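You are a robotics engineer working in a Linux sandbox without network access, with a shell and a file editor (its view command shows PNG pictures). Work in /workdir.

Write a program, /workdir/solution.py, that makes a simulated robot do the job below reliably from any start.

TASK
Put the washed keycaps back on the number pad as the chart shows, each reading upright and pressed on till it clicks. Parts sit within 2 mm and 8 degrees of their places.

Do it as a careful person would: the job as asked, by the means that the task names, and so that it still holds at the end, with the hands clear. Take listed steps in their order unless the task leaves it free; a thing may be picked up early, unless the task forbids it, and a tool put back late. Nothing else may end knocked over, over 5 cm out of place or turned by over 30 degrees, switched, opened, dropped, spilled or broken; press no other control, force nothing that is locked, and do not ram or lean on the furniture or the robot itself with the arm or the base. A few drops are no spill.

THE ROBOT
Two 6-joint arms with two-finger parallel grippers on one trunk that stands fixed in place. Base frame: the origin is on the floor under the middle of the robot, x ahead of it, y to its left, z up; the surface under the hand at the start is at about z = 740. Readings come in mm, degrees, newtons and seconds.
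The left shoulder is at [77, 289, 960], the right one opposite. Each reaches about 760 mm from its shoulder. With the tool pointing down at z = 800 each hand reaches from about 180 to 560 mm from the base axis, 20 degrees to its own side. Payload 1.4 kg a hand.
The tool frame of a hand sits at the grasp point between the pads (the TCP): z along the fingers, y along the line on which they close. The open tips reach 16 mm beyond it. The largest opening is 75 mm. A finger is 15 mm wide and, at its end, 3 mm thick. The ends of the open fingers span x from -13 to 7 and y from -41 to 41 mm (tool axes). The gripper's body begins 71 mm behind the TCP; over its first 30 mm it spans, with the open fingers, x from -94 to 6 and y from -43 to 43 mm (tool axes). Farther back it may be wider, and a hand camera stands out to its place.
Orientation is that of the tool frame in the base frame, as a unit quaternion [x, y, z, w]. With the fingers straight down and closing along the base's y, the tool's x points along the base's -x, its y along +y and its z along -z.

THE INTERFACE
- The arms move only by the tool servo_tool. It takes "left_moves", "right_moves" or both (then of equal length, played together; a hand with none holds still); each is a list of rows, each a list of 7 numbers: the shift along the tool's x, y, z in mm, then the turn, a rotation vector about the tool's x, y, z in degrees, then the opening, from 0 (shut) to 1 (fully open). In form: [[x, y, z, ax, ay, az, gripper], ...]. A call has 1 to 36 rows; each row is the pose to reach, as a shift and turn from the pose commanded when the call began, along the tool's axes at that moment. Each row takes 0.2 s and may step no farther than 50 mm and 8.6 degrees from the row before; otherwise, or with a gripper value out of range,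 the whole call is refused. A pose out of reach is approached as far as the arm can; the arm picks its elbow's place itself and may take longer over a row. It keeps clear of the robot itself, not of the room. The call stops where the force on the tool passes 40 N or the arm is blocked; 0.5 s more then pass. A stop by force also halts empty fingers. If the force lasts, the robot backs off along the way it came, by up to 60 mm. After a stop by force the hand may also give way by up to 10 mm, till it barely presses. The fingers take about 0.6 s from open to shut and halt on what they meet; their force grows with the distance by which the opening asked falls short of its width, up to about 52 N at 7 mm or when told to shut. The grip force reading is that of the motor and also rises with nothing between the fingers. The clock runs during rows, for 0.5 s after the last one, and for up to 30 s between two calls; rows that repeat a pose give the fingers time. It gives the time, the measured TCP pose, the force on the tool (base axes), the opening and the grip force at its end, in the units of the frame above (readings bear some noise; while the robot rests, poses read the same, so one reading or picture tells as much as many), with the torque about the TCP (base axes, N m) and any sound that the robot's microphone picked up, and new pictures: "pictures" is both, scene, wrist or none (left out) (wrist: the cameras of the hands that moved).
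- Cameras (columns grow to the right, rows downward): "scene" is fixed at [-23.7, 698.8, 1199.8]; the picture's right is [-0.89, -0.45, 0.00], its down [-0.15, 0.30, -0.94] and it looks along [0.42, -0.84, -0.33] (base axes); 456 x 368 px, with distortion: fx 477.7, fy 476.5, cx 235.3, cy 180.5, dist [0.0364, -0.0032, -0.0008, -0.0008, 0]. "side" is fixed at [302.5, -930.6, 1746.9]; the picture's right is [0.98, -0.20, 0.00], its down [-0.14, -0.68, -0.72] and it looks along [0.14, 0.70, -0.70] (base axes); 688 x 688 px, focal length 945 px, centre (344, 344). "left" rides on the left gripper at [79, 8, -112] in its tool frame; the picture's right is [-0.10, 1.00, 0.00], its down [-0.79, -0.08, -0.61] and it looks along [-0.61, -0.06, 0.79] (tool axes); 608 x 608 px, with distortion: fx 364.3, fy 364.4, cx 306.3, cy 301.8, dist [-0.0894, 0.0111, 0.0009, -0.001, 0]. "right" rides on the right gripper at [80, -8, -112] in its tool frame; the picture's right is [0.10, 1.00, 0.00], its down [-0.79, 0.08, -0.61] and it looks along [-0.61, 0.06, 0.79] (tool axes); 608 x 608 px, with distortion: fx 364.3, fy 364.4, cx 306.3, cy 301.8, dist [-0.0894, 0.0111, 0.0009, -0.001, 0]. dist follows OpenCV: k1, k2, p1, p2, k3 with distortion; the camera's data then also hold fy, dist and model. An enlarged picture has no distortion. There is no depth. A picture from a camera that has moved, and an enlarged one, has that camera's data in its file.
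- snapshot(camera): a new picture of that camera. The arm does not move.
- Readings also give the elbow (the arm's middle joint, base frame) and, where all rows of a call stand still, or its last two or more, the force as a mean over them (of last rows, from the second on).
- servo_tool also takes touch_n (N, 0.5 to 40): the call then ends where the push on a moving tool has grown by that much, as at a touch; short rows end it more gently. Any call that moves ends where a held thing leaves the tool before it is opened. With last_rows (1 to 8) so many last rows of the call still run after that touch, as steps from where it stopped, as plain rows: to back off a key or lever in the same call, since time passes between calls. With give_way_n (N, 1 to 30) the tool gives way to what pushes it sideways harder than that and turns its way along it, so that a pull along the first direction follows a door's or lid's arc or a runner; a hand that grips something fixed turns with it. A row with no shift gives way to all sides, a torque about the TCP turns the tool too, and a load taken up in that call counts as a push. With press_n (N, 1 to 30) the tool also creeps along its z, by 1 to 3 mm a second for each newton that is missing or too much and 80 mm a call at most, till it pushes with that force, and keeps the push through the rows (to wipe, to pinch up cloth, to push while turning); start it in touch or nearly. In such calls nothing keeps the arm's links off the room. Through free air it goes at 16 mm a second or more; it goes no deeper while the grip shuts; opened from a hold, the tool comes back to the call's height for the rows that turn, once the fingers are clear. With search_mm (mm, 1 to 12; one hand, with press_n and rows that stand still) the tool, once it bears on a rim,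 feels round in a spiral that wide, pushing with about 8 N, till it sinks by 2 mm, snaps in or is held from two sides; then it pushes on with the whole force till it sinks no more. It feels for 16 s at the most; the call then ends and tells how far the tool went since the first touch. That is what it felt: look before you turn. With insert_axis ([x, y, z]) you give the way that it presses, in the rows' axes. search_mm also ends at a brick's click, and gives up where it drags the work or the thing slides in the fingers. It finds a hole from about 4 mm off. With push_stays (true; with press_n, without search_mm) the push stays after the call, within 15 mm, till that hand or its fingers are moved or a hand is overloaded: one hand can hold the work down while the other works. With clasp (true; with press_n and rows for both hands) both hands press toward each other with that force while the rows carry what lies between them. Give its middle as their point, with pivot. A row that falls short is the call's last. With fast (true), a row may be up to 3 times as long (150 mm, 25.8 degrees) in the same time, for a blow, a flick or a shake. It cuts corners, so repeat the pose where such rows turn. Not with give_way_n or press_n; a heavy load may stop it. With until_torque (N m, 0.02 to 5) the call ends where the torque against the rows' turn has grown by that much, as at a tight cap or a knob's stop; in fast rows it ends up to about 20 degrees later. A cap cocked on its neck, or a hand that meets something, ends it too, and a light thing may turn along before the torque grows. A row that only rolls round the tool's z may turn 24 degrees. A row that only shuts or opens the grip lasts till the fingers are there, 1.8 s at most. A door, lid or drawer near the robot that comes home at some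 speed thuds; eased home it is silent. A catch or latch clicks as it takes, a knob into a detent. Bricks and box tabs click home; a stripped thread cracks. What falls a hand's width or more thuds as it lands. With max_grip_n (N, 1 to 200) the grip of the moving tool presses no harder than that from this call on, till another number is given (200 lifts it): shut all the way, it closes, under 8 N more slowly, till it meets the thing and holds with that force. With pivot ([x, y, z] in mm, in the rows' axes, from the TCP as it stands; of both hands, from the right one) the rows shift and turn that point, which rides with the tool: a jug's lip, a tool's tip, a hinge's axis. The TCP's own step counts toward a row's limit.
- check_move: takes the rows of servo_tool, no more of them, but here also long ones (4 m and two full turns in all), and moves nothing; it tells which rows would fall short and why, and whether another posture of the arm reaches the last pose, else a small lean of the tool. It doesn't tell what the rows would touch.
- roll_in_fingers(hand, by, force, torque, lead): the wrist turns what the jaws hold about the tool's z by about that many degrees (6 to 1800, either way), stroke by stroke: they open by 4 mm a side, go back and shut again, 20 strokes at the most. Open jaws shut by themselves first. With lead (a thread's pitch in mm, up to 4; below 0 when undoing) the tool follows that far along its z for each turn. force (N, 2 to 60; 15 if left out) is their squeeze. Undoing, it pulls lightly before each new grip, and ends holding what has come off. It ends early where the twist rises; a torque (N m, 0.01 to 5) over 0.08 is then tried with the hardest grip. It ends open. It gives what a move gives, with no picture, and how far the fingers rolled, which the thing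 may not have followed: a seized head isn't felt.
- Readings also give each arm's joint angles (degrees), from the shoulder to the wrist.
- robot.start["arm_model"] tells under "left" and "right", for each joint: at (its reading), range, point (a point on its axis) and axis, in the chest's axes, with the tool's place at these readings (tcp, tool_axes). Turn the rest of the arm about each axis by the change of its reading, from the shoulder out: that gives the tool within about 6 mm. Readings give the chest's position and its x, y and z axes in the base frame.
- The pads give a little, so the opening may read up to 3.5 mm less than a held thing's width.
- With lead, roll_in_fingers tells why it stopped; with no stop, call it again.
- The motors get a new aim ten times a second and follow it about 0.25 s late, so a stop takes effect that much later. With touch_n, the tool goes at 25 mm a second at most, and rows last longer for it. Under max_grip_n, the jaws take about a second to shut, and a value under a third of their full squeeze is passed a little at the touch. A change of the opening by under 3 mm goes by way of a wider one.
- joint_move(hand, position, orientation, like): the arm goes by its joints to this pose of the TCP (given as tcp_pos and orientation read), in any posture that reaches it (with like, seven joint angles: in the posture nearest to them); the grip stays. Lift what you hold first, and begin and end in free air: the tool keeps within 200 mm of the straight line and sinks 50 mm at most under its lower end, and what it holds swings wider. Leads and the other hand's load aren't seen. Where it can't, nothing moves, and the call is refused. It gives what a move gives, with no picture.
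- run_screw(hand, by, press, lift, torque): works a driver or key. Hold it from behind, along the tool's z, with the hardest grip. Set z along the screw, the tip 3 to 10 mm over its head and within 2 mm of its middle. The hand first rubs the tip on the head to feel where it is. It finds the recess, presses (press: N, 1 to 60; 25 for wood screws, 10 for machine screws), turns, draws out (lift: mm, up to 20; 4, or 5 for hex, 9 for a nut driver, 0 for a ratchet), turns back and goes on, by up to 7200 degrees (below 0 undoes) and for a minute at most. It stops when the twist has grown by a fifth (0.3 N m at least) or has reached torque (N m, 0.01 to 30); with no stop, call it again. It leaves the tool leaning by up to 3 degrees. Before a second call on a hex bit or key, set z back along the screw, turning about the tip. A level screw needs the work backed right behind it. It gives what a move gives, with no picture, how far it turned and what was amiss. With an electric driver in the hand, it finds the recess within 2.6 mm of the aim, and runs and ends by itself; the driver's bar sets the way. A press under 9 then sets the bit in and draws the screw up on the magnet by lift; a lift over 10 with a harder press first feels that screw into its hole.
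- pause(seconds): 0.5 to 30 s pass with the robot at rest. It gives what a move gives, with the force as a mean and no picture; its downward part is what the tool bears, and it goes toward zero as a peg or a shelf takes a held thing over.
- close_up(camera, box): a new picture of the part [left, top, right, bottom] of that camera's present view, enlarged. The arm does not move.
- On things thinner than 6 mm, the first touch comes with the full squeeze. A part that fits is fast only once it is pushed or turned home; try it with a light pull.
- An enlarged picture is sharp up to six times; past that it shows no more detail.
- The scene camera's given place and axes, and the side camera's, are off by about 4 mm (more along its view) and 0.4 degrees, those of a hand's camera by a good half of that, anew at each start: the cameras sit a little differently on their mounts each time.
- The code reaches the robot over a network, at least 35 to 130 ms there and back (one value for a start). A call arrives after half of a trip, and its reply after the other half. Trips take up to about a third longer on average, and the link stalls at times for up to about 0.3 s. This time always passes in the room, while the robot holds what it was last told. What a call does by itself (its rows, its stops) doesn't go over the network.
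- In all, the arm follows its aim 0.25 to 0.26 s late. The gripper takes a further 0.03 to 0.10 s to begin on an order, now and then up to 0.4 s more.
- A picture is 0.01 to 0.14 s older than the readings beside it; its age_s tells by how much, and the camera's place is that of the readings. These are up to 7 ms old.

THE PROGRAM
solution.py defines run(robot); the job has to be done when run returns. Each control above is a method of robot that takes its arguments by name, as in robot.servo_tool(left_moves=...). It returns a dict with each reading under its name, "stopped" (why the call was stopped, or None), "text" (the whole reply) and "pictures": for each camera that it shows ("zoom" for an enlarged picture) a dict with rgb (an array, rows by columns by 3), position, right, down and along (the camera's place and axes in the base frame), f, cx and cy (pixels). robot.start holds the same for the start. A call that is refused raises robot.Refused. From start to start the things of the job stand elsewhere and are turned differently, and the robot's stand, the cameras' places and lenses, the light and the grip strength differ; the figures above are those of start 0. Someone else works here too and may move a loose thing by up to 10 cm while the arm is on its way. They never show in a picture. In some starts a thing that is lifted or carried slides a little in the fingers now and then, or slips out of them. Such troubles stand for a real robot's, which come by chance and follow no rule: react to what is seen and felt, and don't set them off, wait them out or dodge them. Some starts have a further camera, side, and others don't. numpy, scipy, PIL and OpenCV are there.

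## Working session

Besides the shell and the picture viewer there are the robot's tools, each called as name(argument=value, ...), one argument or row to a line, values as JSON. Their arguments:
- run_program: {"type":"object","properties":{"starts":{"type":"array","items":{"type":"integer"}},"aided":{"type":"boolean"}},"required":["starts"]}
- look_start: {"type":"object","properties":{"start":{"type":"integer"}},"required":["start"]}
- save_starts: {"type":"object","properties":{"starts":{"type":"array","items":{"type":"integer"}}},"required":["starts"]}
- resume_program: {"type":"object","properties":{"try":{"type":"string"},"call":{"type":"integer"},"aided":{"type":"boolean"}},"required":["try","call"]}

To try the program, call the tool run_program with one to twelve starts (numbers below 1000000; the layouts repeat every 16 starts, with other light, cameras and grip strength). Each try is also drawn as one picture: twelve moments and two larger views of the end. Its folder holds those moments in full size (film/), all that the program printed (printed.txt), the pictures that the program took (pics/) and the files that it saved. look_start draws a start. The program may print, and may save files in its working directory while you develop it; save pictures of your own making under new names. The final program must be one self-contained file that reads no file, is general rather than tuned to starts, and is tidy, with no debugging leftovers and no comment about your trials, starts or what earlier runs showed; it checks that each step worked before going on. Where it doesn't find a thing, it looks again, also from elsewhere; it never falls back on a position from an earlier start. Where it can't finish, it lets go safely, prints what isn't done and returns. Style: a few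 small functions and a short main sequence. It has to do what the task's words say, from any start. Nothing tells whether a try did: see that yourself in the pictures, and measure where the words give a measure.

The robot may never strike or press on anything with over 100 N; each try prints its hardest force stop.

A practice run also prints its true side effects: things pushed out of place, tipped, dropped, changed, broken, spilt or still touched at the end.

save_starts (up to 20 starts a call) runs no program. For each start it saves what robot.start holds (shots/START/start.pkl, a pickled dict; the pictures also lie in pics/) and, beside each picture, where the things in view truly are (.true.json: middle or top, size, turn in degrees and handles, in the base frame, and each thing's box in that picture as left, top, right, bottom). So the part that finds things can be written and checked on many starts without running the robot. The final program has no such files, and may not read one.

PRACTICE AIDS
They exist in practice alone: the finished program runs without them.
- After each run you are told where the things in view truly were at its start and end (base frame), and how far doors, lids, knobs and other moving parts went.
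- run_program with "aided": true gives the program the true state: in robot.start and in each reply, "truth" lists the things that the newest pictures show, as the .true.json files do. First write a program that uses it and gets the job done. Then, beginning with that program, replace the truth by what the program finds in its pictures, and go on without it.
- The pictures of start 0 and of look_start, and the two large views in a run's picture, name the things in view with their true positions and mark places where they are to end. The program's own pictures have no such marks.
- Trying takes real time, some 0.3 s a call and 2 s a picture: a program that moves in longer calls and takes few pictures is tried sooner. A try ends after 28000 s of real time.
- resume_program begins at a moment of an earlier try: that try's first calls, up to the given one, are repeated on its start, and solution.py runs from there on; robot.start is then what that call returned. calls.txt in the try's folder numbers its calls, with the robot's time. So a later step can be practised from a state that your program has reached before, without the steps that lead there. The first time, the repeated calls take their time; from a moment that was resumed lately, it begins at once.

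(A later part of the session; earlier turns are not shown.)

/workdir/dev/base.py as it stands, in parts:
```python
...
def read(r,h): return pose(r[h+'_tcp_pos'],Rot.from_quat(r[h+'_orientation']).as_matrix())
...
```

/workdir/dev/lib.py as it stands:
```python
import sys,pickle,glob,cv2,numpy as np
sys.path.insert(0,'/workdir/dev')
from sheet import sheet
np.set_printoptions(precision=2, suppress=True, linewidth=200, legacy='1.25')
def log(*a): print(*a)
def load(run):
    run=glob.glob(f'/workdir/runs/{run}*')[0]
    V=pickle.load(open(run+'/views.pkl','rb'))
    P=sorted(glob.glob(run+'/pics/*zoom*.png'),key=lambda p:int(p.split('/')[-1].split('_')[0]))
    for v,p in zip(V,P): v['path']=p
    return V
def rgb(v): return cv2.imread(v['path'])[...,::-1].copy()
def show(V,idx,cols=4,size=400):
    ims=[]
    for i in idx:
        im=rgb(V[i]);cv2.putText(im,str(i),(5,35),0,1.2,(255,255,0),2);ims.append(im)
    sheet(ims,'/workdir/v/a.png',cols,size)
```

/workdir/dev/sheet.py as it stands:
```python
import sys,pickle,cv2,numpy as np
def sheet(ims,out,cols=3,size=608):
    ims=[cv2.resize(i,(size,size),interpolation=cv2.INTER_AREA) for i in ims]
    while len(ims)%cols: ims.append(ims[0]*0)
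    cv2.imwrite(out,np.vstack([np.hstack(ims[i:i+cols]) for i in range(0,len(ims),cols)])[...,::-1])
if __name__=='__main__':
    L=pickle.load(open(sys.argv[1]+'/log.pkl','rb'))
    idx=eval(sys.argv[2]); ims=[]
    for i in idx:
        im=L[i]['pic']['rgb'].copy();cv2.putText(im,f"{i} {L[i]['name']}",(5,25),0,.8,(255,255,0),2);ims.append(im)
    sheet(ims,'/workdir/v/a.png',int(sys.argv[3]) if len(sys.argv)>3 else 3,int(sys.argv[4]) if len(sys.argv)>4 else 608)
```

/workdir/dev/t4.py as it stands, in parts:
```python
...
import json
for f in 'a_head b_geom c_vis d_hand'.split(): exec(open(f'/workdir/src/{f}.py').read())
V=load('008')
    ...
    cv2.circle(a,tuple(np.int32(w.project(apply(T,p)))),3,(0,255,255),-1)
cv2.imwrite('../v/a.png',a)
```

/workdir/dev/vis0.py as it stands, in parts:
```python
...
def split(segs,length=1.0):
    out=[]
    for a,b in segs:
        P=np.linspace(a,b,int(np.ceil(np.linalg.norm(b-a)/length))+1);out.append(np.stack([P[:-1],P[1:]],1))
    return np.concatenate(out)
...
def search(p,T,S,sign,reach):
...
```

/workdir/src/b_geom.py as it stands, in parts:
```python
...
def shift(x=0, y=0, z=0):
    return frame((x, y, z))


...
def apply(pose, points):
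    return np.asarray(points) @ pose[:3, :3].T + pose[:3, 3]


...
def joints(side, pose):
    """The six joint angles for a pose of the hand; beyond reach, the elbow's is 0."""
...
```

```bash
cd /workdir/dev && cat > t5.py <<'E'
from lib import *
import re,collections
for f in 'a_head b_geom'.split(): exec(open(f'/workdir/src/{f}.py').read())
O=pickle.load(open('../runs/009_start6/probe.pkl','rb'))
print(collections.Counter(re.sub(r'short by.*','',t) for T,t in O))
im=np.full((1400,1800,3),255,np.uint8)
for k,p in enumerate([(86,-8,-137),(0,0,0),(-44,0,-100)]):
  for x in range(0,301,100): cv2.line(im,(k*600+100+int(x*1.4),0),(k*600+100+int(x*1.4),1400),(200,200,200))
  for y in range(-600,301,100): cv2.line(im,(0,int((300-y)*1.4)),(1800,int((300-y)*1.4)),(200,200,200));cv2.putText(im,str(y),(0,int((300-y)*1.4)),0,.6,(0,0,0))
  for T,t in O:
    c=apply(T,p);bad='would fall' in t
    cv2.circle(im,(k*600+100+int(c[0]*1.4),int((300-c[1])*1.4)),4,(0,0,255) if bad else (0,160,0),-1)
    if bad and not k: print(T[:2,3],c,joints(-1,T),t[28:130])
cv2.imwrite('../v/a.png',im)
E
python t5.py | head -50
```

```text
Counter({'every row is in reach': 254, "right hand would fall short: row 3, 4 (row 3: the arm would meet the robot's body; ": 184, "right hand would fall short: row 4 (row 4: the arm would meet the robot's body; ": 51, "right hand would fall short: row 2, 3, 4 (row 2: the arm would meet the robot's body; ": 10, "right hand would fall short: row 3 (row 3: the arm would meet the robot's body; ": 1})
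[268.26  97.65] [164.4    5.17 836.01] [ 64.84  38.93  91.21  25.34 -11.67  23.91]  row 4 (row 4: the arm would meet the robot's body; short by 39.0 mm and 0.0 degrees; no clear posture
[152.97 -17.11] [ 90.58 -35.23 901.35] [ 61.02  33.58 101.8   49.97   6.78  51.57]  row 3, 4 (row 3: the arm would meet the robot's body; short by 21.0 mm and 1.0 degrees; no clear post
[212.59  83.69] [284.25  60.91 896.44] [ 76.32  45.85  77.48  57.47  -4.52 -79.9 ]  row 3, 4 (row 3: the arm would meet the robot's body; short by 37.0 mm and 13.0 degrees; no clear pos
[144.28  49.59] [163.28   4.2  907.3 ] [ 81.67  55.12  63.47  75.06  -5.36 -21.04]  row 3, 4 (row 3: the arm would meet the robot's body; short by 64.0 mm and 17.0 degrees; no clear pos
[235.44 147.06] [328.67 124.51 883.49] [ 72.25  57.81  52.76  69.39   4.1  -89.36]  row 4 (row 4: the arm would meet the robot's body; short by 41.0 mm and 0.0 degrees; no clear posture
[ 258.81 -151.55] [ 117.46 -186.02  824.14] [ 44.3    6.51 146.79  -0.56 -17.02  29.59]  row 4 (row 4: the arm would meet the robot's body; short by 51.0 mm and 1.0 degrees; no clear posture
[200.49  -9.31] [ 170.26 -163.76  791.19] [ 59.32  18.96 144.03 -25.98  11.55 -12.12]  row 3, 4 (row 3: the arm would meet the robot's body; short by 19.0 mm and 6.0 degrees; no clear post
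[149.54 -12.59] [295.81 -75.42 782.78] [  52.85   33.07  109.29   49.34   46.14 -106.02]  row 3, 4 (row 3: the arm would meet the robot's body; short by 36.0 mm and 17.0 degrees; no clear pos
[155.29 133.58] [275.1   44.77 816.15] [ 69.24  43.07  84.25  39.97  32.78 -67.39]  row 3, 4 (row 3: the arm would meet the robot's body; short by 45.0 mm and 13.0 degrees; no clear pos
[ 175.24 -126.64] [ 25.36 -78.82 791.43] [ 82.86  19.13 132.88  40.73 -42.63 108.46]  row 3, 4 (row 3: the arm would meet the robot's body; short by 33.0 mm and 19.0 degrees; no clear pos
[136.89 -10.8 ] [143.15 -15.94 914.75] [64.71 60.19 64.75 85.44 12.42 20.15]  row 3, 4 (row 3: the arm would meet the robot's body; short by 46.0 mm and 7.0 degrees; no clear post
[223.94 -93.65] [ 245.9  -110.74  912.55] [ 71.41  35.77 105.92  52.08 -18.13 -51.76]  row 3, 4 (row 3: the arm would meet the robot's body; short by 24.0 mm and 17.0 degrees; no clear pos
[200.62  47.88] [276.27  60.64 895.63] [  76.26   34.29   98.78   45.75   -3.79 -107.36]  row 3, 4 (row 3: the arm would meet the robot's body; short by 48.0 mm and 22.0 degrees; no clear pos
[131.09  13.59] [249.87   5.34 862.79] [ 76.31  28.33 106.52  46.74  15.06 -96.07]  row 3, 4 (row 3: the arm would meet the robot's body; short by 82.0 mm and 37.0 degrees; no clear pos
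[ 184.35 -337.5 ] [ 173.49 -375.1   910.15] [ 16.42  15.67 140.09  37.34 -13.07 -44.19]  row 3, 4 (row 3: the arm would meet the robot's body; short by 6.0 mm and 2.0 degrees; no clear postu
[228.21 -88.66] [239.02 -83.03 914.49] [ 79.39  27.38 127.82  26.41 -28.82 -86.67]  row 3, 4 (row 3: the arm would meet the robot's body; short by 54.0 mm and 44.0 degrees; no clear pos
[ 285.61 -373.56] [ 289.86 -362.5   914.52] [-49.3   18.67 148.22   5.35  28.05 106.16]  row 3, 4 (row 3: the arm would meet the robot's body; short by 4.0 mm and 4.0 degrees; no clear postu
[163.53  34.88] [  3.53  38.09 777.87] [ 90.85  37.97 100.47  47.15 -48.8   97.4 ]  row 3, 4 (row 3: the arm would meet the robot's body; short by 110.0 mm and 25.0 degrees; no clear po
[161.1  127.81] [200.03  35.74 880.42] [ 78.33  51.87  64.07  58.94   2.95 -29.87]  row 3, 4 (row 3: the arm would meet the robot's body; short by 49.0 mm and 11.0 degrees; no clear pos
[141.1   50.99] [ 85.72  90.96 899.85] [ 66.9   31.13 105.64  40.78   6.91 109.6 ]  row 3, 4 (row 3: the arm would meet the robot's body; short by 50.0 mm and 9.0 degrees; no clear post
[153.62 -27.73] [ 229.77 -168.18  779.49] [ 51.42  18.73 141.08  -5.99  42.35 -53.89]  row 3, 4 (row 3: the arm would meet the robot's body; short by 33.0 mm and 15.0 degrees; no clear pos
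[215.63   2.07] [304.31 -41.92 881.17] [ 67.15  31.41 101.76  46.05   5.42 -81.79]  row 3, 4 (row 3: the arm would meet the robot's body; short by 6.0 mm and 3.0 degrees; no clear postu
[ 210.95 -192.88] [ 102.36 -145.47  863.41] [ 36.52   3.11 143.07  27.19 -13.3   63.2 ]  row 4 (row 4: the arm would meet the robot's body; short by 14.0 mm and 0.0 degrees; no clear posture
[150.86 110.26] [ 98.17 -29.4  815.84] [ 79.69  30.81 110.91   4.    -7.66  11.06]  row 3, 4 (row 3: the arm would meet the robot's body; short by 79.0 mm and 12.0 degrees; no clear pos
[226.73  45.57] [ 83.3    8.02 818.16] [ 72.91  30.98 106.97  24.04 -29.49  56.56]  row 3, 4 (row 3: the arm would meet the robot's body; short by 26.0 mm and 3.0 degrees; no clear post
[ 225.95 -159.3 ] [ 240.75 -160.28  914.27] [ 72.77  25.8  130.37  33.62 -26.03 -68.53]  row 3, 4 (row 3: the arm would meet the robot's body; short by 27.0 mm and 34.0 degrees; no clear pos
[132.06 -22.2 ] [ 113.44 -148.61  852.52] [ 75.26  16.16 128.02  15.93   0.94  -2.61]  row 3, 4 (row 3: the arm would meet the robot's body; short by 71.0 mm and 17.0 degrees; no clear pos
[197.01 145.21] [225.72 139.31 912.28] [ 85.39  69.61  37.31  82.03 -20.27 -65.56]  row 3, 4 (row 3: the arm would meet the robot's body; short by 94.0 mm and 28.0 degrees; no clear pos
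[ 142.35 -439.27] [ 113.44 -464.28  910.38] [-28.11  17.25 137.33  35.92 -15.63 -55.46]  row 3, 4 (row 3: the arm would meet the robot's body; short by 38.0 mm and 3.0 degrees; no clear post
[169.49  -0.75] [  90.08 -114.34  836.78] [ 72.64  18.52 126.89   9.43  -9.22  18.84]  row 3, 4 (row 3: the arm would meet the robot's body; short by 45.0 mm and 8.0 degrees; no clear post
[159.43 -98.17] [ 294.05 -125.89  838.67] [  54.18   17.35  126.16   46.29   24.1  -112.94]  row 3, 4 (row 3: the arm would meet the robot's body; short by 36.0 mm and 23.0 degrees; no clear pos
[ 219.81 -314.1 ] [ 233.28 -344.69  911.47] [ 32.29  14.2  144.09  29.83 -18.94 -66.27]  row 3, 4 (row 3: the arm would meet the robot's body; short by 3.0 mm and 2.0 degrees; no clear postu
[ 228.12 -128.46] [ 168.03 -257.92  829.54] [ 41.19   4.62 148.29  -0.94  10.07 -18.18]  row 4 (row 4: the arm would meet the robot's body; short by 45.0 mm and 0.0 degrees; no clear posture
[148.67 -75.04] [ 39.37 -18.75 858.43] [ 71.25  16.34 125.85  41.57 -16.81 102.78]  row 3, 4 (row 3: the arm would meet the robot's body; short by 44.0 mm and 11.0 degrees; no clear pos
[ 245.23 -228.71] [ 147.2  -288.21  867.36] [ 21.12   5.37 141.04  20.78   1.37  -5.99]  row 4 (row 4: the arm would meet the robot's body; short by 9.0 mm and 0.0 degrees; no clear posture 
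[226.18 141.46] [ 87.06 200.15 811.56] [ 78.08  63.95  43.95  82.3  -35.4  107.25]  row 3, 4 (row 3: the arm would meet the robot's body; short by 40.0 mm and 6.0 degrees; no clear post
[143.83  75.14] [196.8   63.39 905.59] [ 89.12  45.45  81.11  57.88 -11.95 -69.43]  row 3, 4 (row 3: the arm would meet the robot's body; short by 115.0 mm and 41.0 degrees; no clear po
[ 277.63 -260.4 ] [ 158.67 -274.44  861.99] [ 10.53   7.66 138.62  18.33  -2.04   7.36]  row 4 (row 4: the arm would meet the robot's body; short by 15.0 mm and 0.0 degrees; no clear posture
[ 182.11 -311.18] [ 156.89 -359.93  905.37] [ 18.13  12.17 140.31  37.67  -7.34 -35.49]  row 3, 4 (row 3: the arm would meet the robot's body; short by 6.0 mm and 1.0 degrees; no clear postu
[ 150.72 -404.14] [ 121.72 -418.66  911.67] [-22.73  22.4  131.15  43.83 -11.83 -33.24]  row 3, 4 (row 3: the arm would meet the robot's body; short by 24.0 mm and 2.0 degrees; no clear post
[ 250.48 -259.69] [ 297.58 -288.33  905.29] [  36.1     5.26  149.08   22.56  -12.03 -104.58]  row 3, 4 (row 3: the arm would meet the robot's body; short by 11.0 mm and 13.0 degrees; no clear pos
[131.05 -17.3 ] [  80.76 -136.48  850.45] [ 76.97  16.53 127.67  15.48  -4.73  12.55]  row 3, 4 (row 3: the arm would meet the robot's body; short by 74.0 mm and 14.0 degrees; no clear pos
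[ 150.22 -193.83] [  99.54 -254.85  894.2 ] [ 48.22   9.22 138.72  34.96   0.19   3.72]  row 3, 4 (row 3: the arm would meet the robot's body; short by 37.0 mm and 6.0 degrees; no clear post
[ 183.76 -223.98] [  85.56 -228.4   881.71] [ 26.4    1.22 145.8   28.44  -2.46  28.39]  row 4 (row 4: the arm would meet the robot's body; short by 33.0 mm and 0.0 degrees; no clear posture
[ 142.84 -444.37] [ 112.9  -365.74  891.39] [-63.32  11.71 134.61  34.6    0.18  11.29]  row 3, 4 (row 3: the arm would meet the robot's body; short by 8.0 mm and 2.0 degrees; no clear postu
[ 152.08 -230.35] [ 110.36 -202.53  906.99] [  3.66   9.39 145.67  34.88  10.32  45.63]  row 3, 4 (row 3: the arm would meet the robot's body; short by 28.0 mm and 7.0 degrees; no clear post
[225.47 -91.59] [ 292.69 -161.79  882.55] [ 57.49  20.42 120.25  37.86   4.43 -71.49]  row 4 (row 4: the arm would meet the robot's body; short by 42.0 mm and 0.0 degrees; no clear posture
[159.55   7.3 ] [180.32  -6.54 913.02] [ 85.66  50.32  77.86  69.9  -15.6  -39.47]  row 3, 4 (row 3: the arm would meet the robot's body; short by 78.0 mm and 30.0 degrees; no clear pos
[ 217.86 -212.99] [ 249.63 -304.51  882.79] [ 37.51   6.12 140.35  31.75   4.16 -66.83]  row 4 (row 4: the arm would meet the robot's body; short by 35.0 mm and 0.0 degrees; no clear postureTraceback (most recent call last):
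  File "/workdir/dev/t5.py", line 13, in <module>
    if bad and not k: print(T[:2,3],c,joints(-1,T),t[28:130])
                      ~~~~~^^^^^^^^^^^^^^^^^^^^^^^^^^^^^^^^^^
BrokenPipeError: [Errno 32] Broken pipe
```

View /workdir/v/a.png

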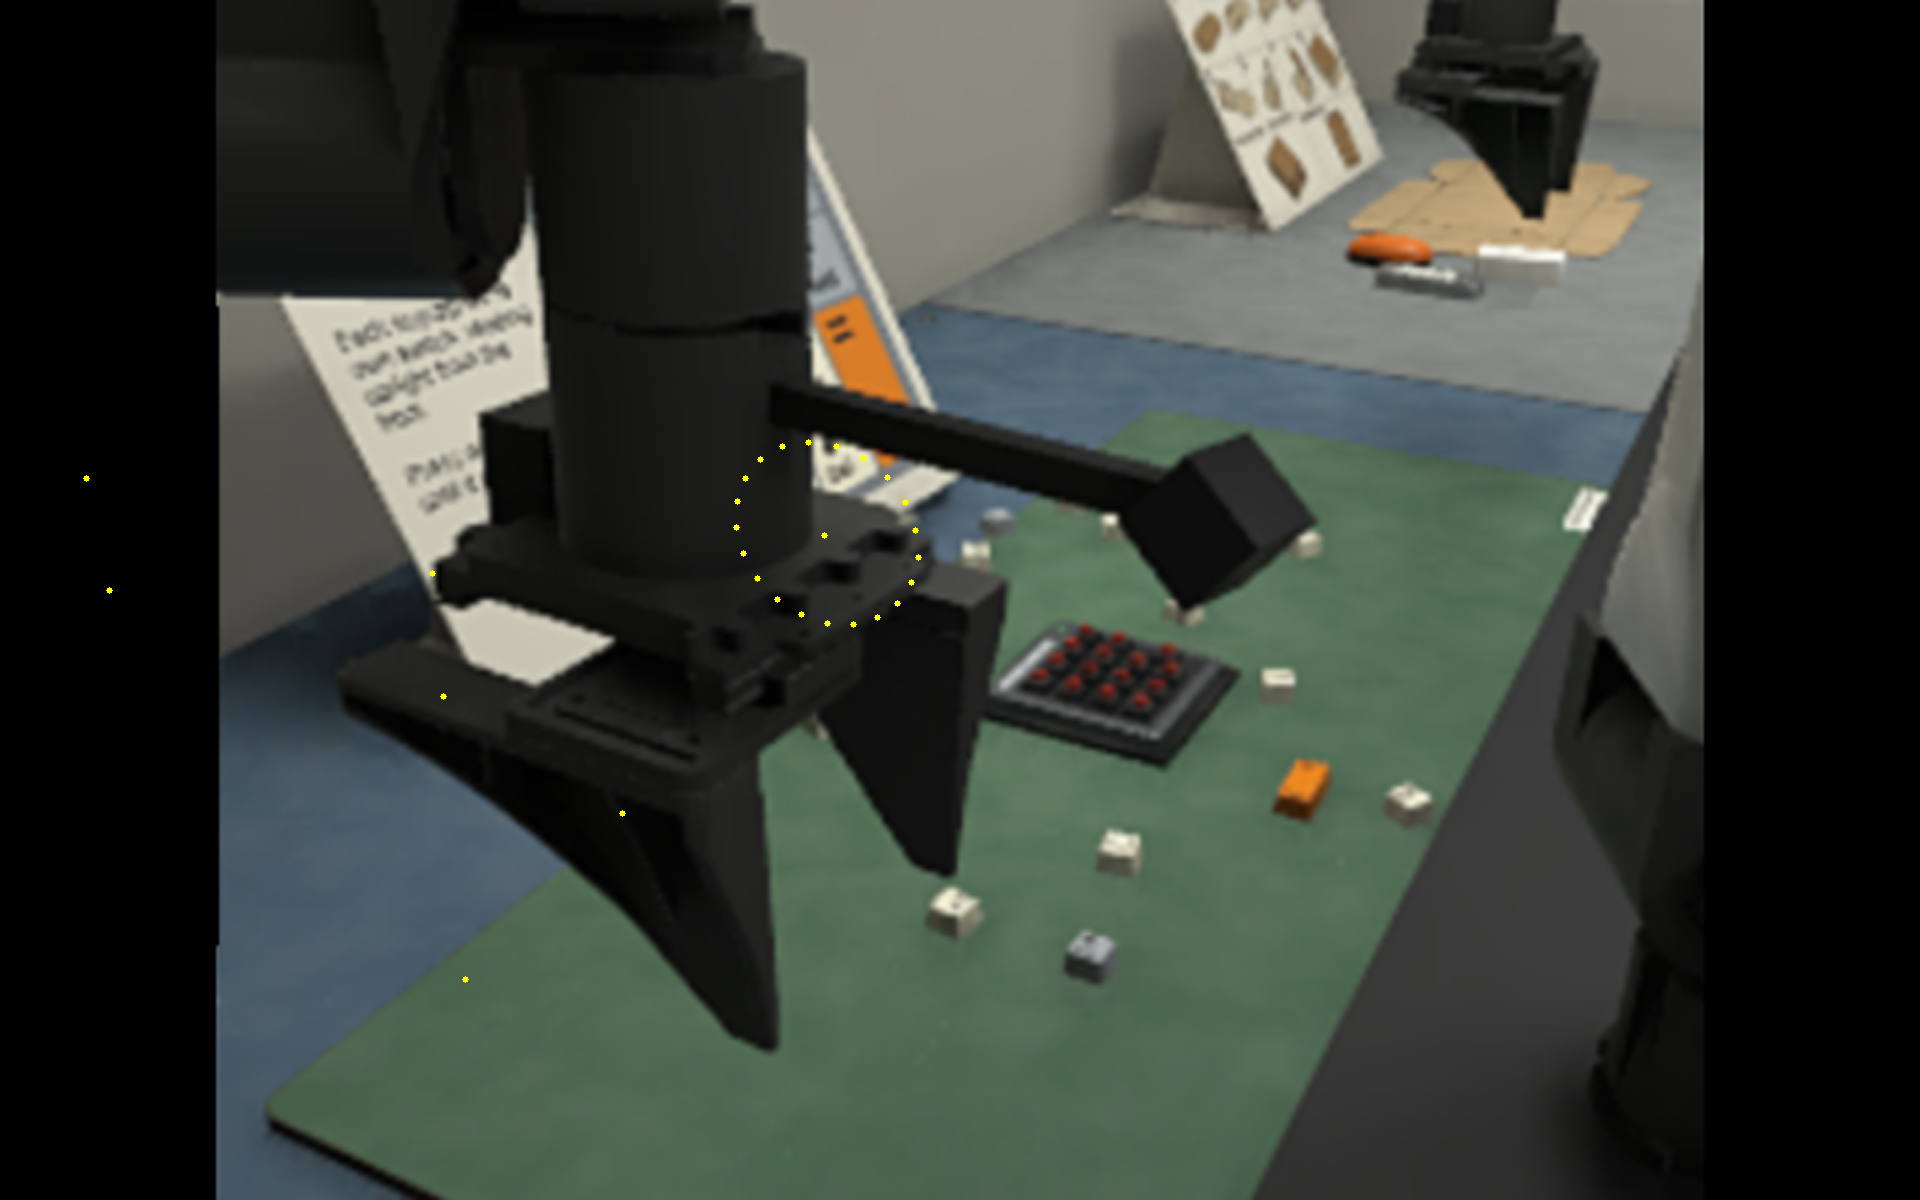

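```bash
cd /workdir/dev && cat > t5.py <<'E'
from lib import *
import re,collections
for f in 'a_head b_geom'.split(): exec(open(f'/workdir/src/{f}.py').read())
O=pickle.load(open('../runs/009_start6/probe.pkl','rb'))
parts={'tip':[(x,y,0) for x in(-6,6) for y in (-18,18)],'body':[(x,y,-87) for x in (-94,6) for y in (-43,43)],'cam':[(86+x,-8+y,-137+z) for x,z in((17,0),(-17,0),(0,17),(0,-17)) for y in (-12,12)],'wrist':[(-44,0,-182)]}
# contact configurations: row-4-only failures
for T,t in O:
    if ': row 4 (' in t:
        d=float(re.search(r'short by ([\d.]+)',t)[1]);U=shift(z=d)@T
        s=''
        for n,p in parts.items():
            q=apply(U,p);s+=f' {n} {q[q[:,0].argmin()].round()}'
        print(d,s,joints(-1,U).round())
E
python t5.py
```

```text
39.0  tip [253. 108. 789.] body [206. 104. 867.] cam [145.   5. 867.] wrist [234.  71. 974.] [ 65.  34.  89.  32. -12.  24.]
41.0  tip [224. 132. 794.] body [139. 134. 888.] cam [309. 118. 926.] wrist [206. 157. 979.] [ 72.  54.  49.  76.   4. -89.]
51.0  tip [ 251. -135.  801.] body [ 201. -119.  875.] cam [ 101. -177.  866.] wrist [ 201. -162.  982.] [ 44.  -9. 142.  19. -17.  30.]
14.0  tip [ 198. -206.  765.] body [ 166. -218.  850.] cam [  82. -149.  873.] wrist [ 207. -191.  954.] [ 37.  -1. 142.  32. -13.  63.]
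45.0  tip [ 210. -125.  795.] body [ 167. -151.  871.] cam [ 150. -265.  866.] wrist [ 204. -174.  978.] [ 41. -10. 144.  17.  10. -18.]
9.0  tip [ 232. -215.  761.] body [ 203. -202.  845.] cam [ 127. -285.  873.] wrist [ 247. -228.  949.] [ 21.   3. 140.  24.   1.  -6.]
15.0  tip [ 271. -243.  766.] body [ 246. -219.  850.] cam [ 142. -263.  872.] wrist [ 271. -261.  955.] [ 11.   4. 137.  23.  -2.   7.]
33.0  tip [ 177. -242.  785.] body [ 168. -266.  872.] cam [  68. -240.  913.] wrist [ 211. -225.  971.] [ 26.  -8. 142.  41.  -2.  28.]
42.0  tip [208. -98. 795.] body [138. -51. 889.] cam [ 273. -156.  926.] wrist [207. -69. 980.] [ 57.  13. 117.  48.   4. -71.]
35.0  tip [ 199. -212.  788.] body [ 155. -140.  882.] cam [ 234. -291.  919.] wrist [ 211. -184.  973.] [ 38.  -3. 137.  44.   4. -67.]
37.0  tip [270.  95. 787.] body [227. 107. 866.] cam [135.  37. 871.] wrist [245.  68. 974.] [ 63.  35.  86.  41. -18.  43.]
22.0  tip [189.  26. 778.] body [150.  42. 897.] cam [268. -82. 859.] wrist [233. -15. 955.] [ 59.  25. 109.  31.  26. -58.]
41.0  tip [ 180. -467.  792.] body [ 153. -489.  876.] cam [  48. -455.  896.] wrist [ 178. -449.  981.] [-52.  -7. 139.  36.  12. -44.]
29.0  tip [ 239. -226.  780.] body [ 206. -250.  860.] cam [  98. -222.  870.] wrist [ 218. -207.  967.] [ 30.  -7. 144.  24. -12.  31.]
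49.0  tip [ 214. -422.  798.] body [ 155. -420.  867.] cam [  71. -497.  847.] wrist [ 154. -467.  973.] [-61.  -3. 138.  40.  38. -81.]
19.0  tip [211. -92. 770.] body [183. -70. 853.] cam [  81. -121.  873.] wrist [ 207. -110.  959.] [ 52.   8. 130.  29. -12.  44.]
27.0  tip [238.  62. 778.] body [202.  78. 859.] cam [108.  10. 871.] wrist [226.  40. 966.] [ 64.  31.  95.  40. -15.  46.]
46.0  tip [ 191. -233.  796.] body [ 157. -349.  833.] cam [ 189. -230.  952.] wrist [ 200. -352.  940.] [-21.   0. 146.  42.  26.  72.]
41.0  tip [ 221. -129.  791.] body [ 174. -123.  869.] cam [105. -35. 868.] wrist [202. -90. 976.] [ 56.  11. 121.  51. -27.  97.]
25.0  tip [215. -46. 780.] body [150. -31. 887.] cam [312. -97. 892.] wrist [235. -38. 965.] [ 56.  23. 108.  49.  15. -89.]
18.0  tip [205. -80. 772.] body [158. -31. 879.] cam [ 258. -174.  886.] wrist [225. -81. 958.] [ 53.  15. 121.  36.  12. -58.]
49.0  tip [292. 145. 799.] body [172. 168. 834.] cam [292. 147. 955.] wrist [172. 125. 941.] [  75.   46.   74.   51.  -27. -108.]
13.0  tip [ 163. -171.  767.] body [ 165. -202.  852.] cam [ 108. -137.  922.] wrist [ 247. -204.  934.] [ 27.  13. 134.  40.  11.  60.]
46.0  tip [ 162. -103.  802.] body [ 165. -148.  880.] cam [144. -81. 967.] wrist [ 251. -191.  944.] [ 30.  11. 131.  41.  25.  82.]
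32.0  tip [215. 107. 783.] body [173. 106. 863.] cam [ 97. 188. 870.] wrist [204. 136. 970.] [ 72.  52.  56.  79. -22. 108.]
45.0  tip [ 204. -278.  795.] body [ 157. -391.  825.] cam [ 201. -283.  951.] wrist [ 199. -405.  932.] [-37.   9. 140.  46.  27.  60.]
6.0  tip [197. -94. 758.] body [172. -77. 843.] cam [  90. -153.  874.] wrist [ 217. -105.  946.] [ 51.  13. 128.  29.  -5.  28.]
44.0  tip [ 170. -294.  800.] body [ 163. -343.  876.] cam [ 162. -279.  967.] wrist [ 237. -411.  934.] [-32.  17. 129.  58.  17.  32.]
30.0  tip [ 287. -130.  780.] body [ 243. -140.  859.] cam [149. -79. 862.] wrist [ 262. -101.  966.] [ 45.  15. 119.  35. -23.  64.]
23.0  tip [ 229. -167.  774.] body [ 190. -177.  855.] cam [ 153. -286.  865.] wrist [ 231. -194.  961.] [ 32.  -2. 142.  20.   7. -19.]
48.0  tip [187. 154. 799.] body [153. 144. 883.] cam [133.  32. 902.] wrist [200. 141. 988.] [72. 45. 66. 53. -4. 12.]
30.0  tip [ 200. -333.  783.] body [ 161. -413.  874.] cam [ 212. -254.  917.] wrist [ 213. -367.  967.] [-24.  -6. 142.  43.  -2.  76.]
19.0  tip [ 225. -235.  770.] body [ 188. -222.  852.] cam [ 153. -118.  866.] wrist [ 232. -213.  958.] [ 27.   2. 138.  39. -20.  86.]
27.0  tip [ 192. -403.  778.] body [ 159. -394.  862.] cam [ 132. -288.  885.] wrist [ 208. -395.  967.] [-33.  -8. 144.  31.  -8.  30.]
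22.0  tip [213.  38. 773.] body [181.  18. 856.] cam [ 78.  56. 872.] wrist [205.  58. 962.] [ 68.  35.  89.  51. -18.  76.]
29.0  tip [ 254. -291.  780.] body [ 212. -292.  860.] cam [ 148. -388.  867.] wrist [ 244. -321.  967.] [ -7.  -6. 143.  26.  16. -41.]
22.0  tip [223. -21. 773.] body [191. -41. 855.] cam [ 89.   1. 871.] wrist [215.  -1. 961.] [ 63.  26. 104.  44. -18.  72.]
44.0  tip [ 233. -178.  797.] body [ 151. -130.  880.] cam [ 290. -218.  937.] wrist [ 213. -133.  977.] [ 48.   5. 128.  47.  -3. -87.]
7.0  tip [ 240. -222.  759.] body [ 212. -210.  844.] cam [ 142. -298.  873.] wrist [ 259. -232.  947.] [ 19.   6. 138.  25.   3. -12.]
51.0  tip [263.   2. 803.] body [158.  -4. 873.] cam [314.   7. 951.] wrist [197.  33. 975.] [  68.   29.   95.   54.  -10. -102.]
50.0  tip [ 180. -223.  802.] body [ 153. -230.  888.] cam [ 103. -137.  925.] wrist [ 210. -230.  989.] [ 25. -12. 140.  50.  -8.  74.]
50.0  tip [ 177. -123.  804.] body [151. -44. 898.] cam [ 192. -210.  933.] wrist [ 195. -102.  988.] [ 56.   4. 125.  46.   3. -35.]
30.0  tip [190. -86. 786.] body [143. -70. 902.] cam [ 283. -172.  878.] wrist [ 232. -106.  966.] [ 48.  12. 123.  42.  25. -82.]
11.0  tip [ 246. -100.  763.] body [ 217. -115.  847.] cam [130. -50. 872.] wrist [258. -86. 951.] [ 47.  20. 116.  39. -13.  71.]
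39.0  tip [184. -35. 794.] body [145.   6. 907.] cam [ 235. -143.  895.] wrist [211. -57. 978.] [ 58.  13. 119.  35.  16. -48.]
41.0  tip [249.  18. 791.] body [203.  10. 869.] cam [110.  72. 868.] wrist [220.  49. 976.] [ 65.  34.  87.  58. -27.  87.]
40.0  tip [ 201. -369.  794.] body [ 137. -397.  900.] cam [ 273. -293.  910.] wrist [ 217. -378.  980.] [-26.  -6. 138.  53. -13. 109.]
48.0  tip [ 235. -213.  798.] body [ 184. -208.  873.] cam [ 108. -128.  866.] wrist [ 204. -170.  980.] [ 42.  -5. 137.  40. -30.  75.]
4.0  tip [244. -43. 756.] body [224. -64. 842.] cam [127. -19. 874.] wrist [265. -29. 944.] [ 53.  29. 103.  43.  -9.  65.]
48.0  tip [ 179. -237.  801.] body [ 156. -229.  888.] cam [ 154. -334.  936.] wrist [ 214. -201.  984.] [ 33.  -6. 137.  49.   1. -35.]
42.0  tip [193.  18. 793.] body [157.   4. 875.] cam [ 139. -109.  889.] wrist [202.  -3. 981.] [ 64.  19. 109.  32.  -1.   3.]
```

```bash
cd /workdir/dev && cat > t5.py <<'E'
from lib import *
import re,collections
for f in 'a_head b_geom'.split(): exec(open(f'/workdir/src/{f}.py').read())
O=pickle.load(open('../runs/009_start6/probe.pkl','rb'))
S=np.array([(0, -5, 5, 3), (22, -15, 8, 7), (50,-38,10,14), (80, -90, 10, 20),(120,-94,10,28)])
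pts=[(np.interp(z,S[:,0],S[:,c]),s*(15+t*np.interp(z,S[:,0],S[:,3])),-z) for z in range(0,121,5) for c in(1,2) for s in(-1,1) for t in(0,1)]
pts+=[(86+x,-8+y,-137+z) for x,z in((17,0),(-17,0),(0,17),(0,-17),(-8,8),(8,8)) for y in (-12,12)]
R=[]
for T,t in O:
    q=apply(T,pts);c=np.maximum(q[:,0]-160,q[:,2]-856);R.append((c.min(),'would fall' in t,T,t,pts[c.argmin()],q[c.argmin()]))
R.sort(key=lambda r:r[0])
for c,b,T,t,p,q in R:
    if (b and c>-8) or (not b and c<4): print(round(c),b,T[:2,3].round(),np.round(p),q.round(),'cam',apply(T,(86,-8,-137)).round(),joints(-1,T).round(),t[28:45],re.findall('short by.*?deg',t))
E
python t5.py
```

```text
-43 False [ 234. -442.] [ -92.  -39. -100.] [ 115. -491.  813.] cam [ 252. -416.  912.] [-66.  23. 130.  34.  20.  72.]  []
-23 False [ 286. -384.] [ 103    4 -137] [ 137. -461.  789.] cam [ 154. -465.  800.] [-40.  11. 145.   7.  38. -62.]  []
-17 False [ 292. -432.] [ -94.  -43. -120.] [ 143. -450.  803.] cam [ 287. -425.  915.] [-60.  26. 137.  13.  32.  97.]  []
-16 False [ 174. -450.] [ 10. -36. -85.] [ 144. -473.  838.] cam [ 145. -405.  906.] [-57.  27. 117.  49.   2.   9.]  []
-8 True [ 168. -306.] [  5. -18.   0.] [ 152. -315.  755.] cam [ 147. -295.  913.] [-25.  25. 130.  47.   8.  19.]  row 3, 4 (row 3: ['short by 13.0 mm and 4.0 deg']
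-7 True [ 243. -231.] [ 103  -20 -137] [ 153. -118.  847.] cam [ 171. -125.  852.] [ 27.   7. 139.  33. -20.  86.]  row 4 (row 4: th ['short by 19.0 mm and 0.0 deg']
-7 True [259. -86.] [  86  -20 -120] [148. -59. 849.] cam [150. -46. 866.] [ 47.  22. 117.  37. -13.  71.]  row 4 (row 4: th ['short by 11.0 mm and 0.0 deg']
-7 True [ 202. -119.] [ -92.   40. -105.] [153. -20. 848.] cam [ 216. -189.  898.] [ 61.  24. 117.  44.  -3. -34.]  row 3, 4 (row 3: ['short by 3.0 mm and 2.0 deg']
-7 True [ 247. -174.] [ 103    4 -137] [ 153. -286.  842.] cam [ 173. -281.  849.] [ 32.   5. 143.  11.   7. -19.]  row 4 (row 4: th ['short by 23.0 mm and 0.0 deg']
-6 False [298. -29.] [ -94.   43. -120.] [154.  15. 800.] cam [298. -20. 915.] [ 71.  47.  91.  51. -33. -73.]  []
-6 True [ 197. -215.] [ 10. -38. -95.] [ 154. -223.  846.] cam [ 123. -142.  877.] [ 25.   1. 146.  31.  -8.  74.]  row 4 (row 4: th ['short by 50.0 mm and 0.0 deg']
-6 True [272.  19.] [ -94.   42. -115.] [154.  -2. 849.] cam [333.  16. 903.] [  68.   36.   98.   44.  -10. -102.]  row 4 (row 4: th ['short by 51.0 mm and 0.0 deg']
-6 True [220. -59.] [ -94.   42. -115.] [154.  41. 850.] cam [ 241. -117.  903.] [ 65.  36.  98.  54.  -6. -37.]  row 3, 4 (row 3: ['short by 4.0 mm and 2.0 deg']
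-6 True [ 223. -276.] [ -94.  -43. -120.] [ 154. -408.  808.] cam [ 216. -271.  915.] [-37.  24. 141.  30.  27.  60.]  row 4 (row 4: th ['short by 45.0 mm and 1.0 deg']
-6 False [ 244. -288.] [ -94.  -43. -120.] [ 154. -402.  816.] cam [ 242. -273.  914.] [-36.  20. 143.  25.  26.  73.]  []
-5 True [ 250. -170.] [ -92.   39. -100.] [ 155. -128.  849.] cam [ 311. -222.  894.] [ 48.  14. 131.  34.  -3. -87.]  row 4 (row 4: th ['short by 44.0 mm and 0.0 deg']
-5 True [ 245. -229.] [  86    4 -120] [ 145. -276.  851.] cam [ 147. -288.  867.] [ 21.   5. 141.  21.   1.  -6.]  row 4 (row 4: th ['short by 9.0 mm and 0.0 deg']
-5 True [ 189. -114.] [ 10. -38. -95.] [ 155. -132.  848.] cam [163. -59. 903.] [ 37.  10. 142.  25.  10. 110.]  row 3, 4 (row 3: ['short by 5.0 mm and 3.0 deg']
-5 True [292. 141.] [ 103    4 -137] [155.  43. 785.] cam [172.  41. 797.] [ 68.  42.  94.   6. -20.  24.]  row 3, 4 (row 3: ['short by 14.0 mm and 2.0 deg']
-5 True [ 220. -314.] [ -94.   43. -120.] [ 155. -193.  832.] cam [ 233. -345.  911.] [ 32.  14. 144.  30. -19. -66.]  row 3, 4 (row 3: ['short by 3.0 mm and 2.0 deg']
-5 True [ 190. -126.] [ 10. -38. -95.] [ 155. -144.  848.] cam [165. -72. 904.] [ 33.   9. 144.  25.  10. 107.]  row 3, 4 (row 3: ['short by 5.0 mm and 3.0 deg']
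-4 True [ 209. -229.] [ -94.  -43. -120.] [ 156. -364.  816.] cam [ 203. -216.  914.] [-21.  17. 149.  22.  26.  72.]  row 4 (row 4: th ['short by 46.0 mm and 1.0 deg']
-4 True [ 195. -129.] [  10.   39. -100.] [ 156. -148.  852.] cam [ 204. -227.  882.] [ 56.  14. 129.  32.   3. -35.]  row 4 (row 4: th ['short by 50.0 mm and 1.0 deg']
-4 True [203. -34.] [-81.  34. -75.] [156.   2. 852.] cam [ 251. -155.  850.] [ 58.  20. 121.  25.  16. -48.]  row 4 (row 4: th ['short by 39.0 mm and 0.0 deg']
-4 True [ 278. -260.] [  94  -20 -129] [ 154. -287.  852.] cam [ 159. -274.  862.] [ 11.   8. 139.  18.  -2.   7.]  row 4 (row 4: th ['short by 15.0 mm and 0.0 deg']
-3 True [297. 127.] [ -94.  -43. -120.] [157. 167. 814.] cam [308. 135. 914.] [  75.   52.   75.   44.  -27. -108.]  row 4 (row 4: th ['short by 49.0 mm and 0.0 deg']
-3 True [ 171. -338.] [ 10. -29. -50.] [ 157. -364.  804.] cam [  97. -324.  896.] [-18.   7. 142.  35.  -0.  -2.]  row 3, 4 (row 3: ['short by 50.0 mm and 5.0 deg']
-3 True [ 176. -111.] [ 10.  29. -50.] [157. -88. 804.] cam [ 159. -147.  910.] [ 57.  36. 102.  59.   1.   4.]  row 3, 4 (row 3: ['short by 7.0 mm and 2.0 deg']
-3 True [ 196. -428.] [  10.  -40. -105.] [ 157. -385.  850.] cam [ 193. -305.  858.] [-40.   1. 145.  22. -13.  51.]  row 3, 4 (row 3: ['short by 4.0 mm and 1.0 deg']
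-3 True [ 182. -311.] [  10.   39. -100.] [ 157. -279.  853.] cam [ 157. -360.  905.] [ 18.  12. 140.  38.  -7. -35.]  row 3, 4 (row 3: ['short by 6.0 mm and 1.0 deg']
-2 True [ 198. -238.] [  10.   39. -100.] [ 158. -234.  853.] cam [ 172. -323.  889.] [ 33.   6. 142.  32.   1. -35.]  row 4 (row 4: th ['short by 48.0 mm and 0.0 deg']
-2 True [230. -35.] [-90.  35. -80.] [156. -26. 854.] cam [332. -97. 862.] [ 56.  27. 109.  44.  15. -89.]  row 4 (row 4: th ['short by 25.0 mm and 0.0 deg']
-2 True [ 165. -181.] [ 5. 18.  0.] [ 158. -164.  755.] cam [ 145. -192.  913.] [ 32.  31. 118.  53.   9.  21.]  row 3, 4 (row 3: ['short by 6.0 mm and 1.0 deg']
-2 True [ 209. -108.] [  86  -20 -120] [ 117. -168.  854.] cam [ 110. -158.  871.] [ 51.  15. 129.  27.  -5.  28.]  row 4 (row 4: th ['short by 6.0 mm and 0.0 deg']
-1 True [207. -78.] [-73.  33. -70.] [159. -72. 847.] cam [ 302. -176.  840.] [ 48.  18. 125.  34.  25. -82.]  row 4 (row 4: th ['short by 30.0 mm and 0.0 deg']
-1 True [ 254. -235.] [  86    4 -120] [ 159. -288.  853.] cam [ 162. -300.  869.] [ 19.   7. 138.  23.   3. -12.]  row 4 (row 4: th ['short by 7.0 mm and 0.0 deg']
-1 False [ 210. -254.] [  10.   43. -120.] [ 159. -330.  843.] cam [ 203. -405.  811.] [-11.   3. 149.  31.  37. -97.]  []
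-1 False [ 198. -121.] [  10.  -39. -100.] [ 159. -142.  852.] cam [112. -71. 881.] [ 46.  13. 131.  35.  -6.  81.]  []
0 True [ 184. -337.] [  10.   40. -105.] [ 160. -298.  856.] cam [ 173. -375.  910.] [ 16.  16. 140.  37. -13. -44.]  row 3, 4 (row 3: ['short by 6.0 mm and 2.0 deg']
0 True [253. -26.] [  86  -20 -120] [146. -24. 856.] cam [146. -11. 873.] [ 53.  30. 104.  42.  -9.  65.]  row 4 (row 4: th ['short by 4.0 mm and 0.0 deg']
0 True [ 218. -213.] [-92.  38. -95.] [ 160. -141.  855.] cam [ 250. -305.  883.] [ 38.   6. 140.  32.   4. -67.]  row 4 (row 4: th ['short by 35.0 mm and 0.0 deg']
1 True [166. -74.] [  5. -18.   0.] [161. -92. 755.] cam [129. -82. 911.] [ 47.  33. 108.  51.  14.  47.]  row 3 (row 3: th ['short by 4.0 mm and 1.0 deg']
1 False [ 263. -446.] [ 103    4 -137] [ 160. -534.  857.] cam [ 180. -532.  862.] [-37.  16. 127.  35.  15. -79.]  []
2 False [ 245. -307.] [  86    4 -120] [ 162. -372.  857.] cam [ 167. -383.  874.] [  0.   5. 141.  26.   6. -39.]  []
2 False [269. -74.] [ -93.   41. -110.] [162. -88. 857.] cam [346. -86. 895.] [  57.   24.  117.   38.   -3. -108.]  []
3 True [ 177. -159.] [ 10. -29. -50.] [ 163. -184.  804.] cam [ 128. -136.  906.] [ 27.  16. 134.  36.  11.  60.]  row 4 (row 4: th ['short by 13.0 mm and 0.0 deg']
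3 True [207.  31.] [-81.  34. -75.] [161.  42. 859.] cam [286. -89. 829.] [ 59.  28. 110.  26.  26. -58.]  row 4 (row 4: th ['short by 22.0 mm and 0.0 deg']
3 True [ 184. -224.] [  10.  -40. -105.] [ 163. -263.  857.] cam [  86. -228.  882.] [ 26.   1. 146.  28.  -2.  28.]  row 4 (row 4: th ['short by 33.0 mm and 0.0 deg']
3 True [180. -96.] [  5. -18.   0.] [ 163. -103.  755.] cam [163. -86. 914.] [ 30.  23. 133.  27.  25.  82.]  row 4 (row 4: th ['short by 46.0 mm and 0.0 deg']
3 False [ 277. -221.] [ -94.   43. -120.] [ 163. -188.  858.] cam [ 333. -255.  901.] [  37.   11.  138.   28.   -8. -105.]  []
3 False [ 271. -294.] [ -94.  -43. -120.] [ 163. -373.  838.] cam [ 287. -258.  910.] [-26.  11. 146.  20.  18. 100.]  []
4 False [ 252. -423.] [ -94.  -43. -120.] [ 164. -500.  859.] cam [ 276. -360.  900.] [-49.  19. 127.  37.   7.  69.]  []
5 True [224. -79.] [-90.  36. -85.] [165. -31. 858.] cam [ 275. -185.  864.] [ 53.  19. 122.  31.  12. -58.]  row 4 (row 4: th ['short by 18.0 mm and 0.0 deg']
5 True [ 219. -331.] [ -92.  -39. -100.] [ 165. -411.  857.] cam [ 226. -239.  887.] [-24.   2. 145.  32.  -2.  76.]  row 4 (row 4: th ['short by 30.0 mm and 0.0 deg']
8 True [ 189. -293.] [  10.  -43. -120.] [ 168. -355.  863.] cam [ 178. -288.  915.] [-32.  28. 130.  46.  17.  32.]  row 4 (row 4: th ['short by 44.0 mm and 0.0 deg']
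```

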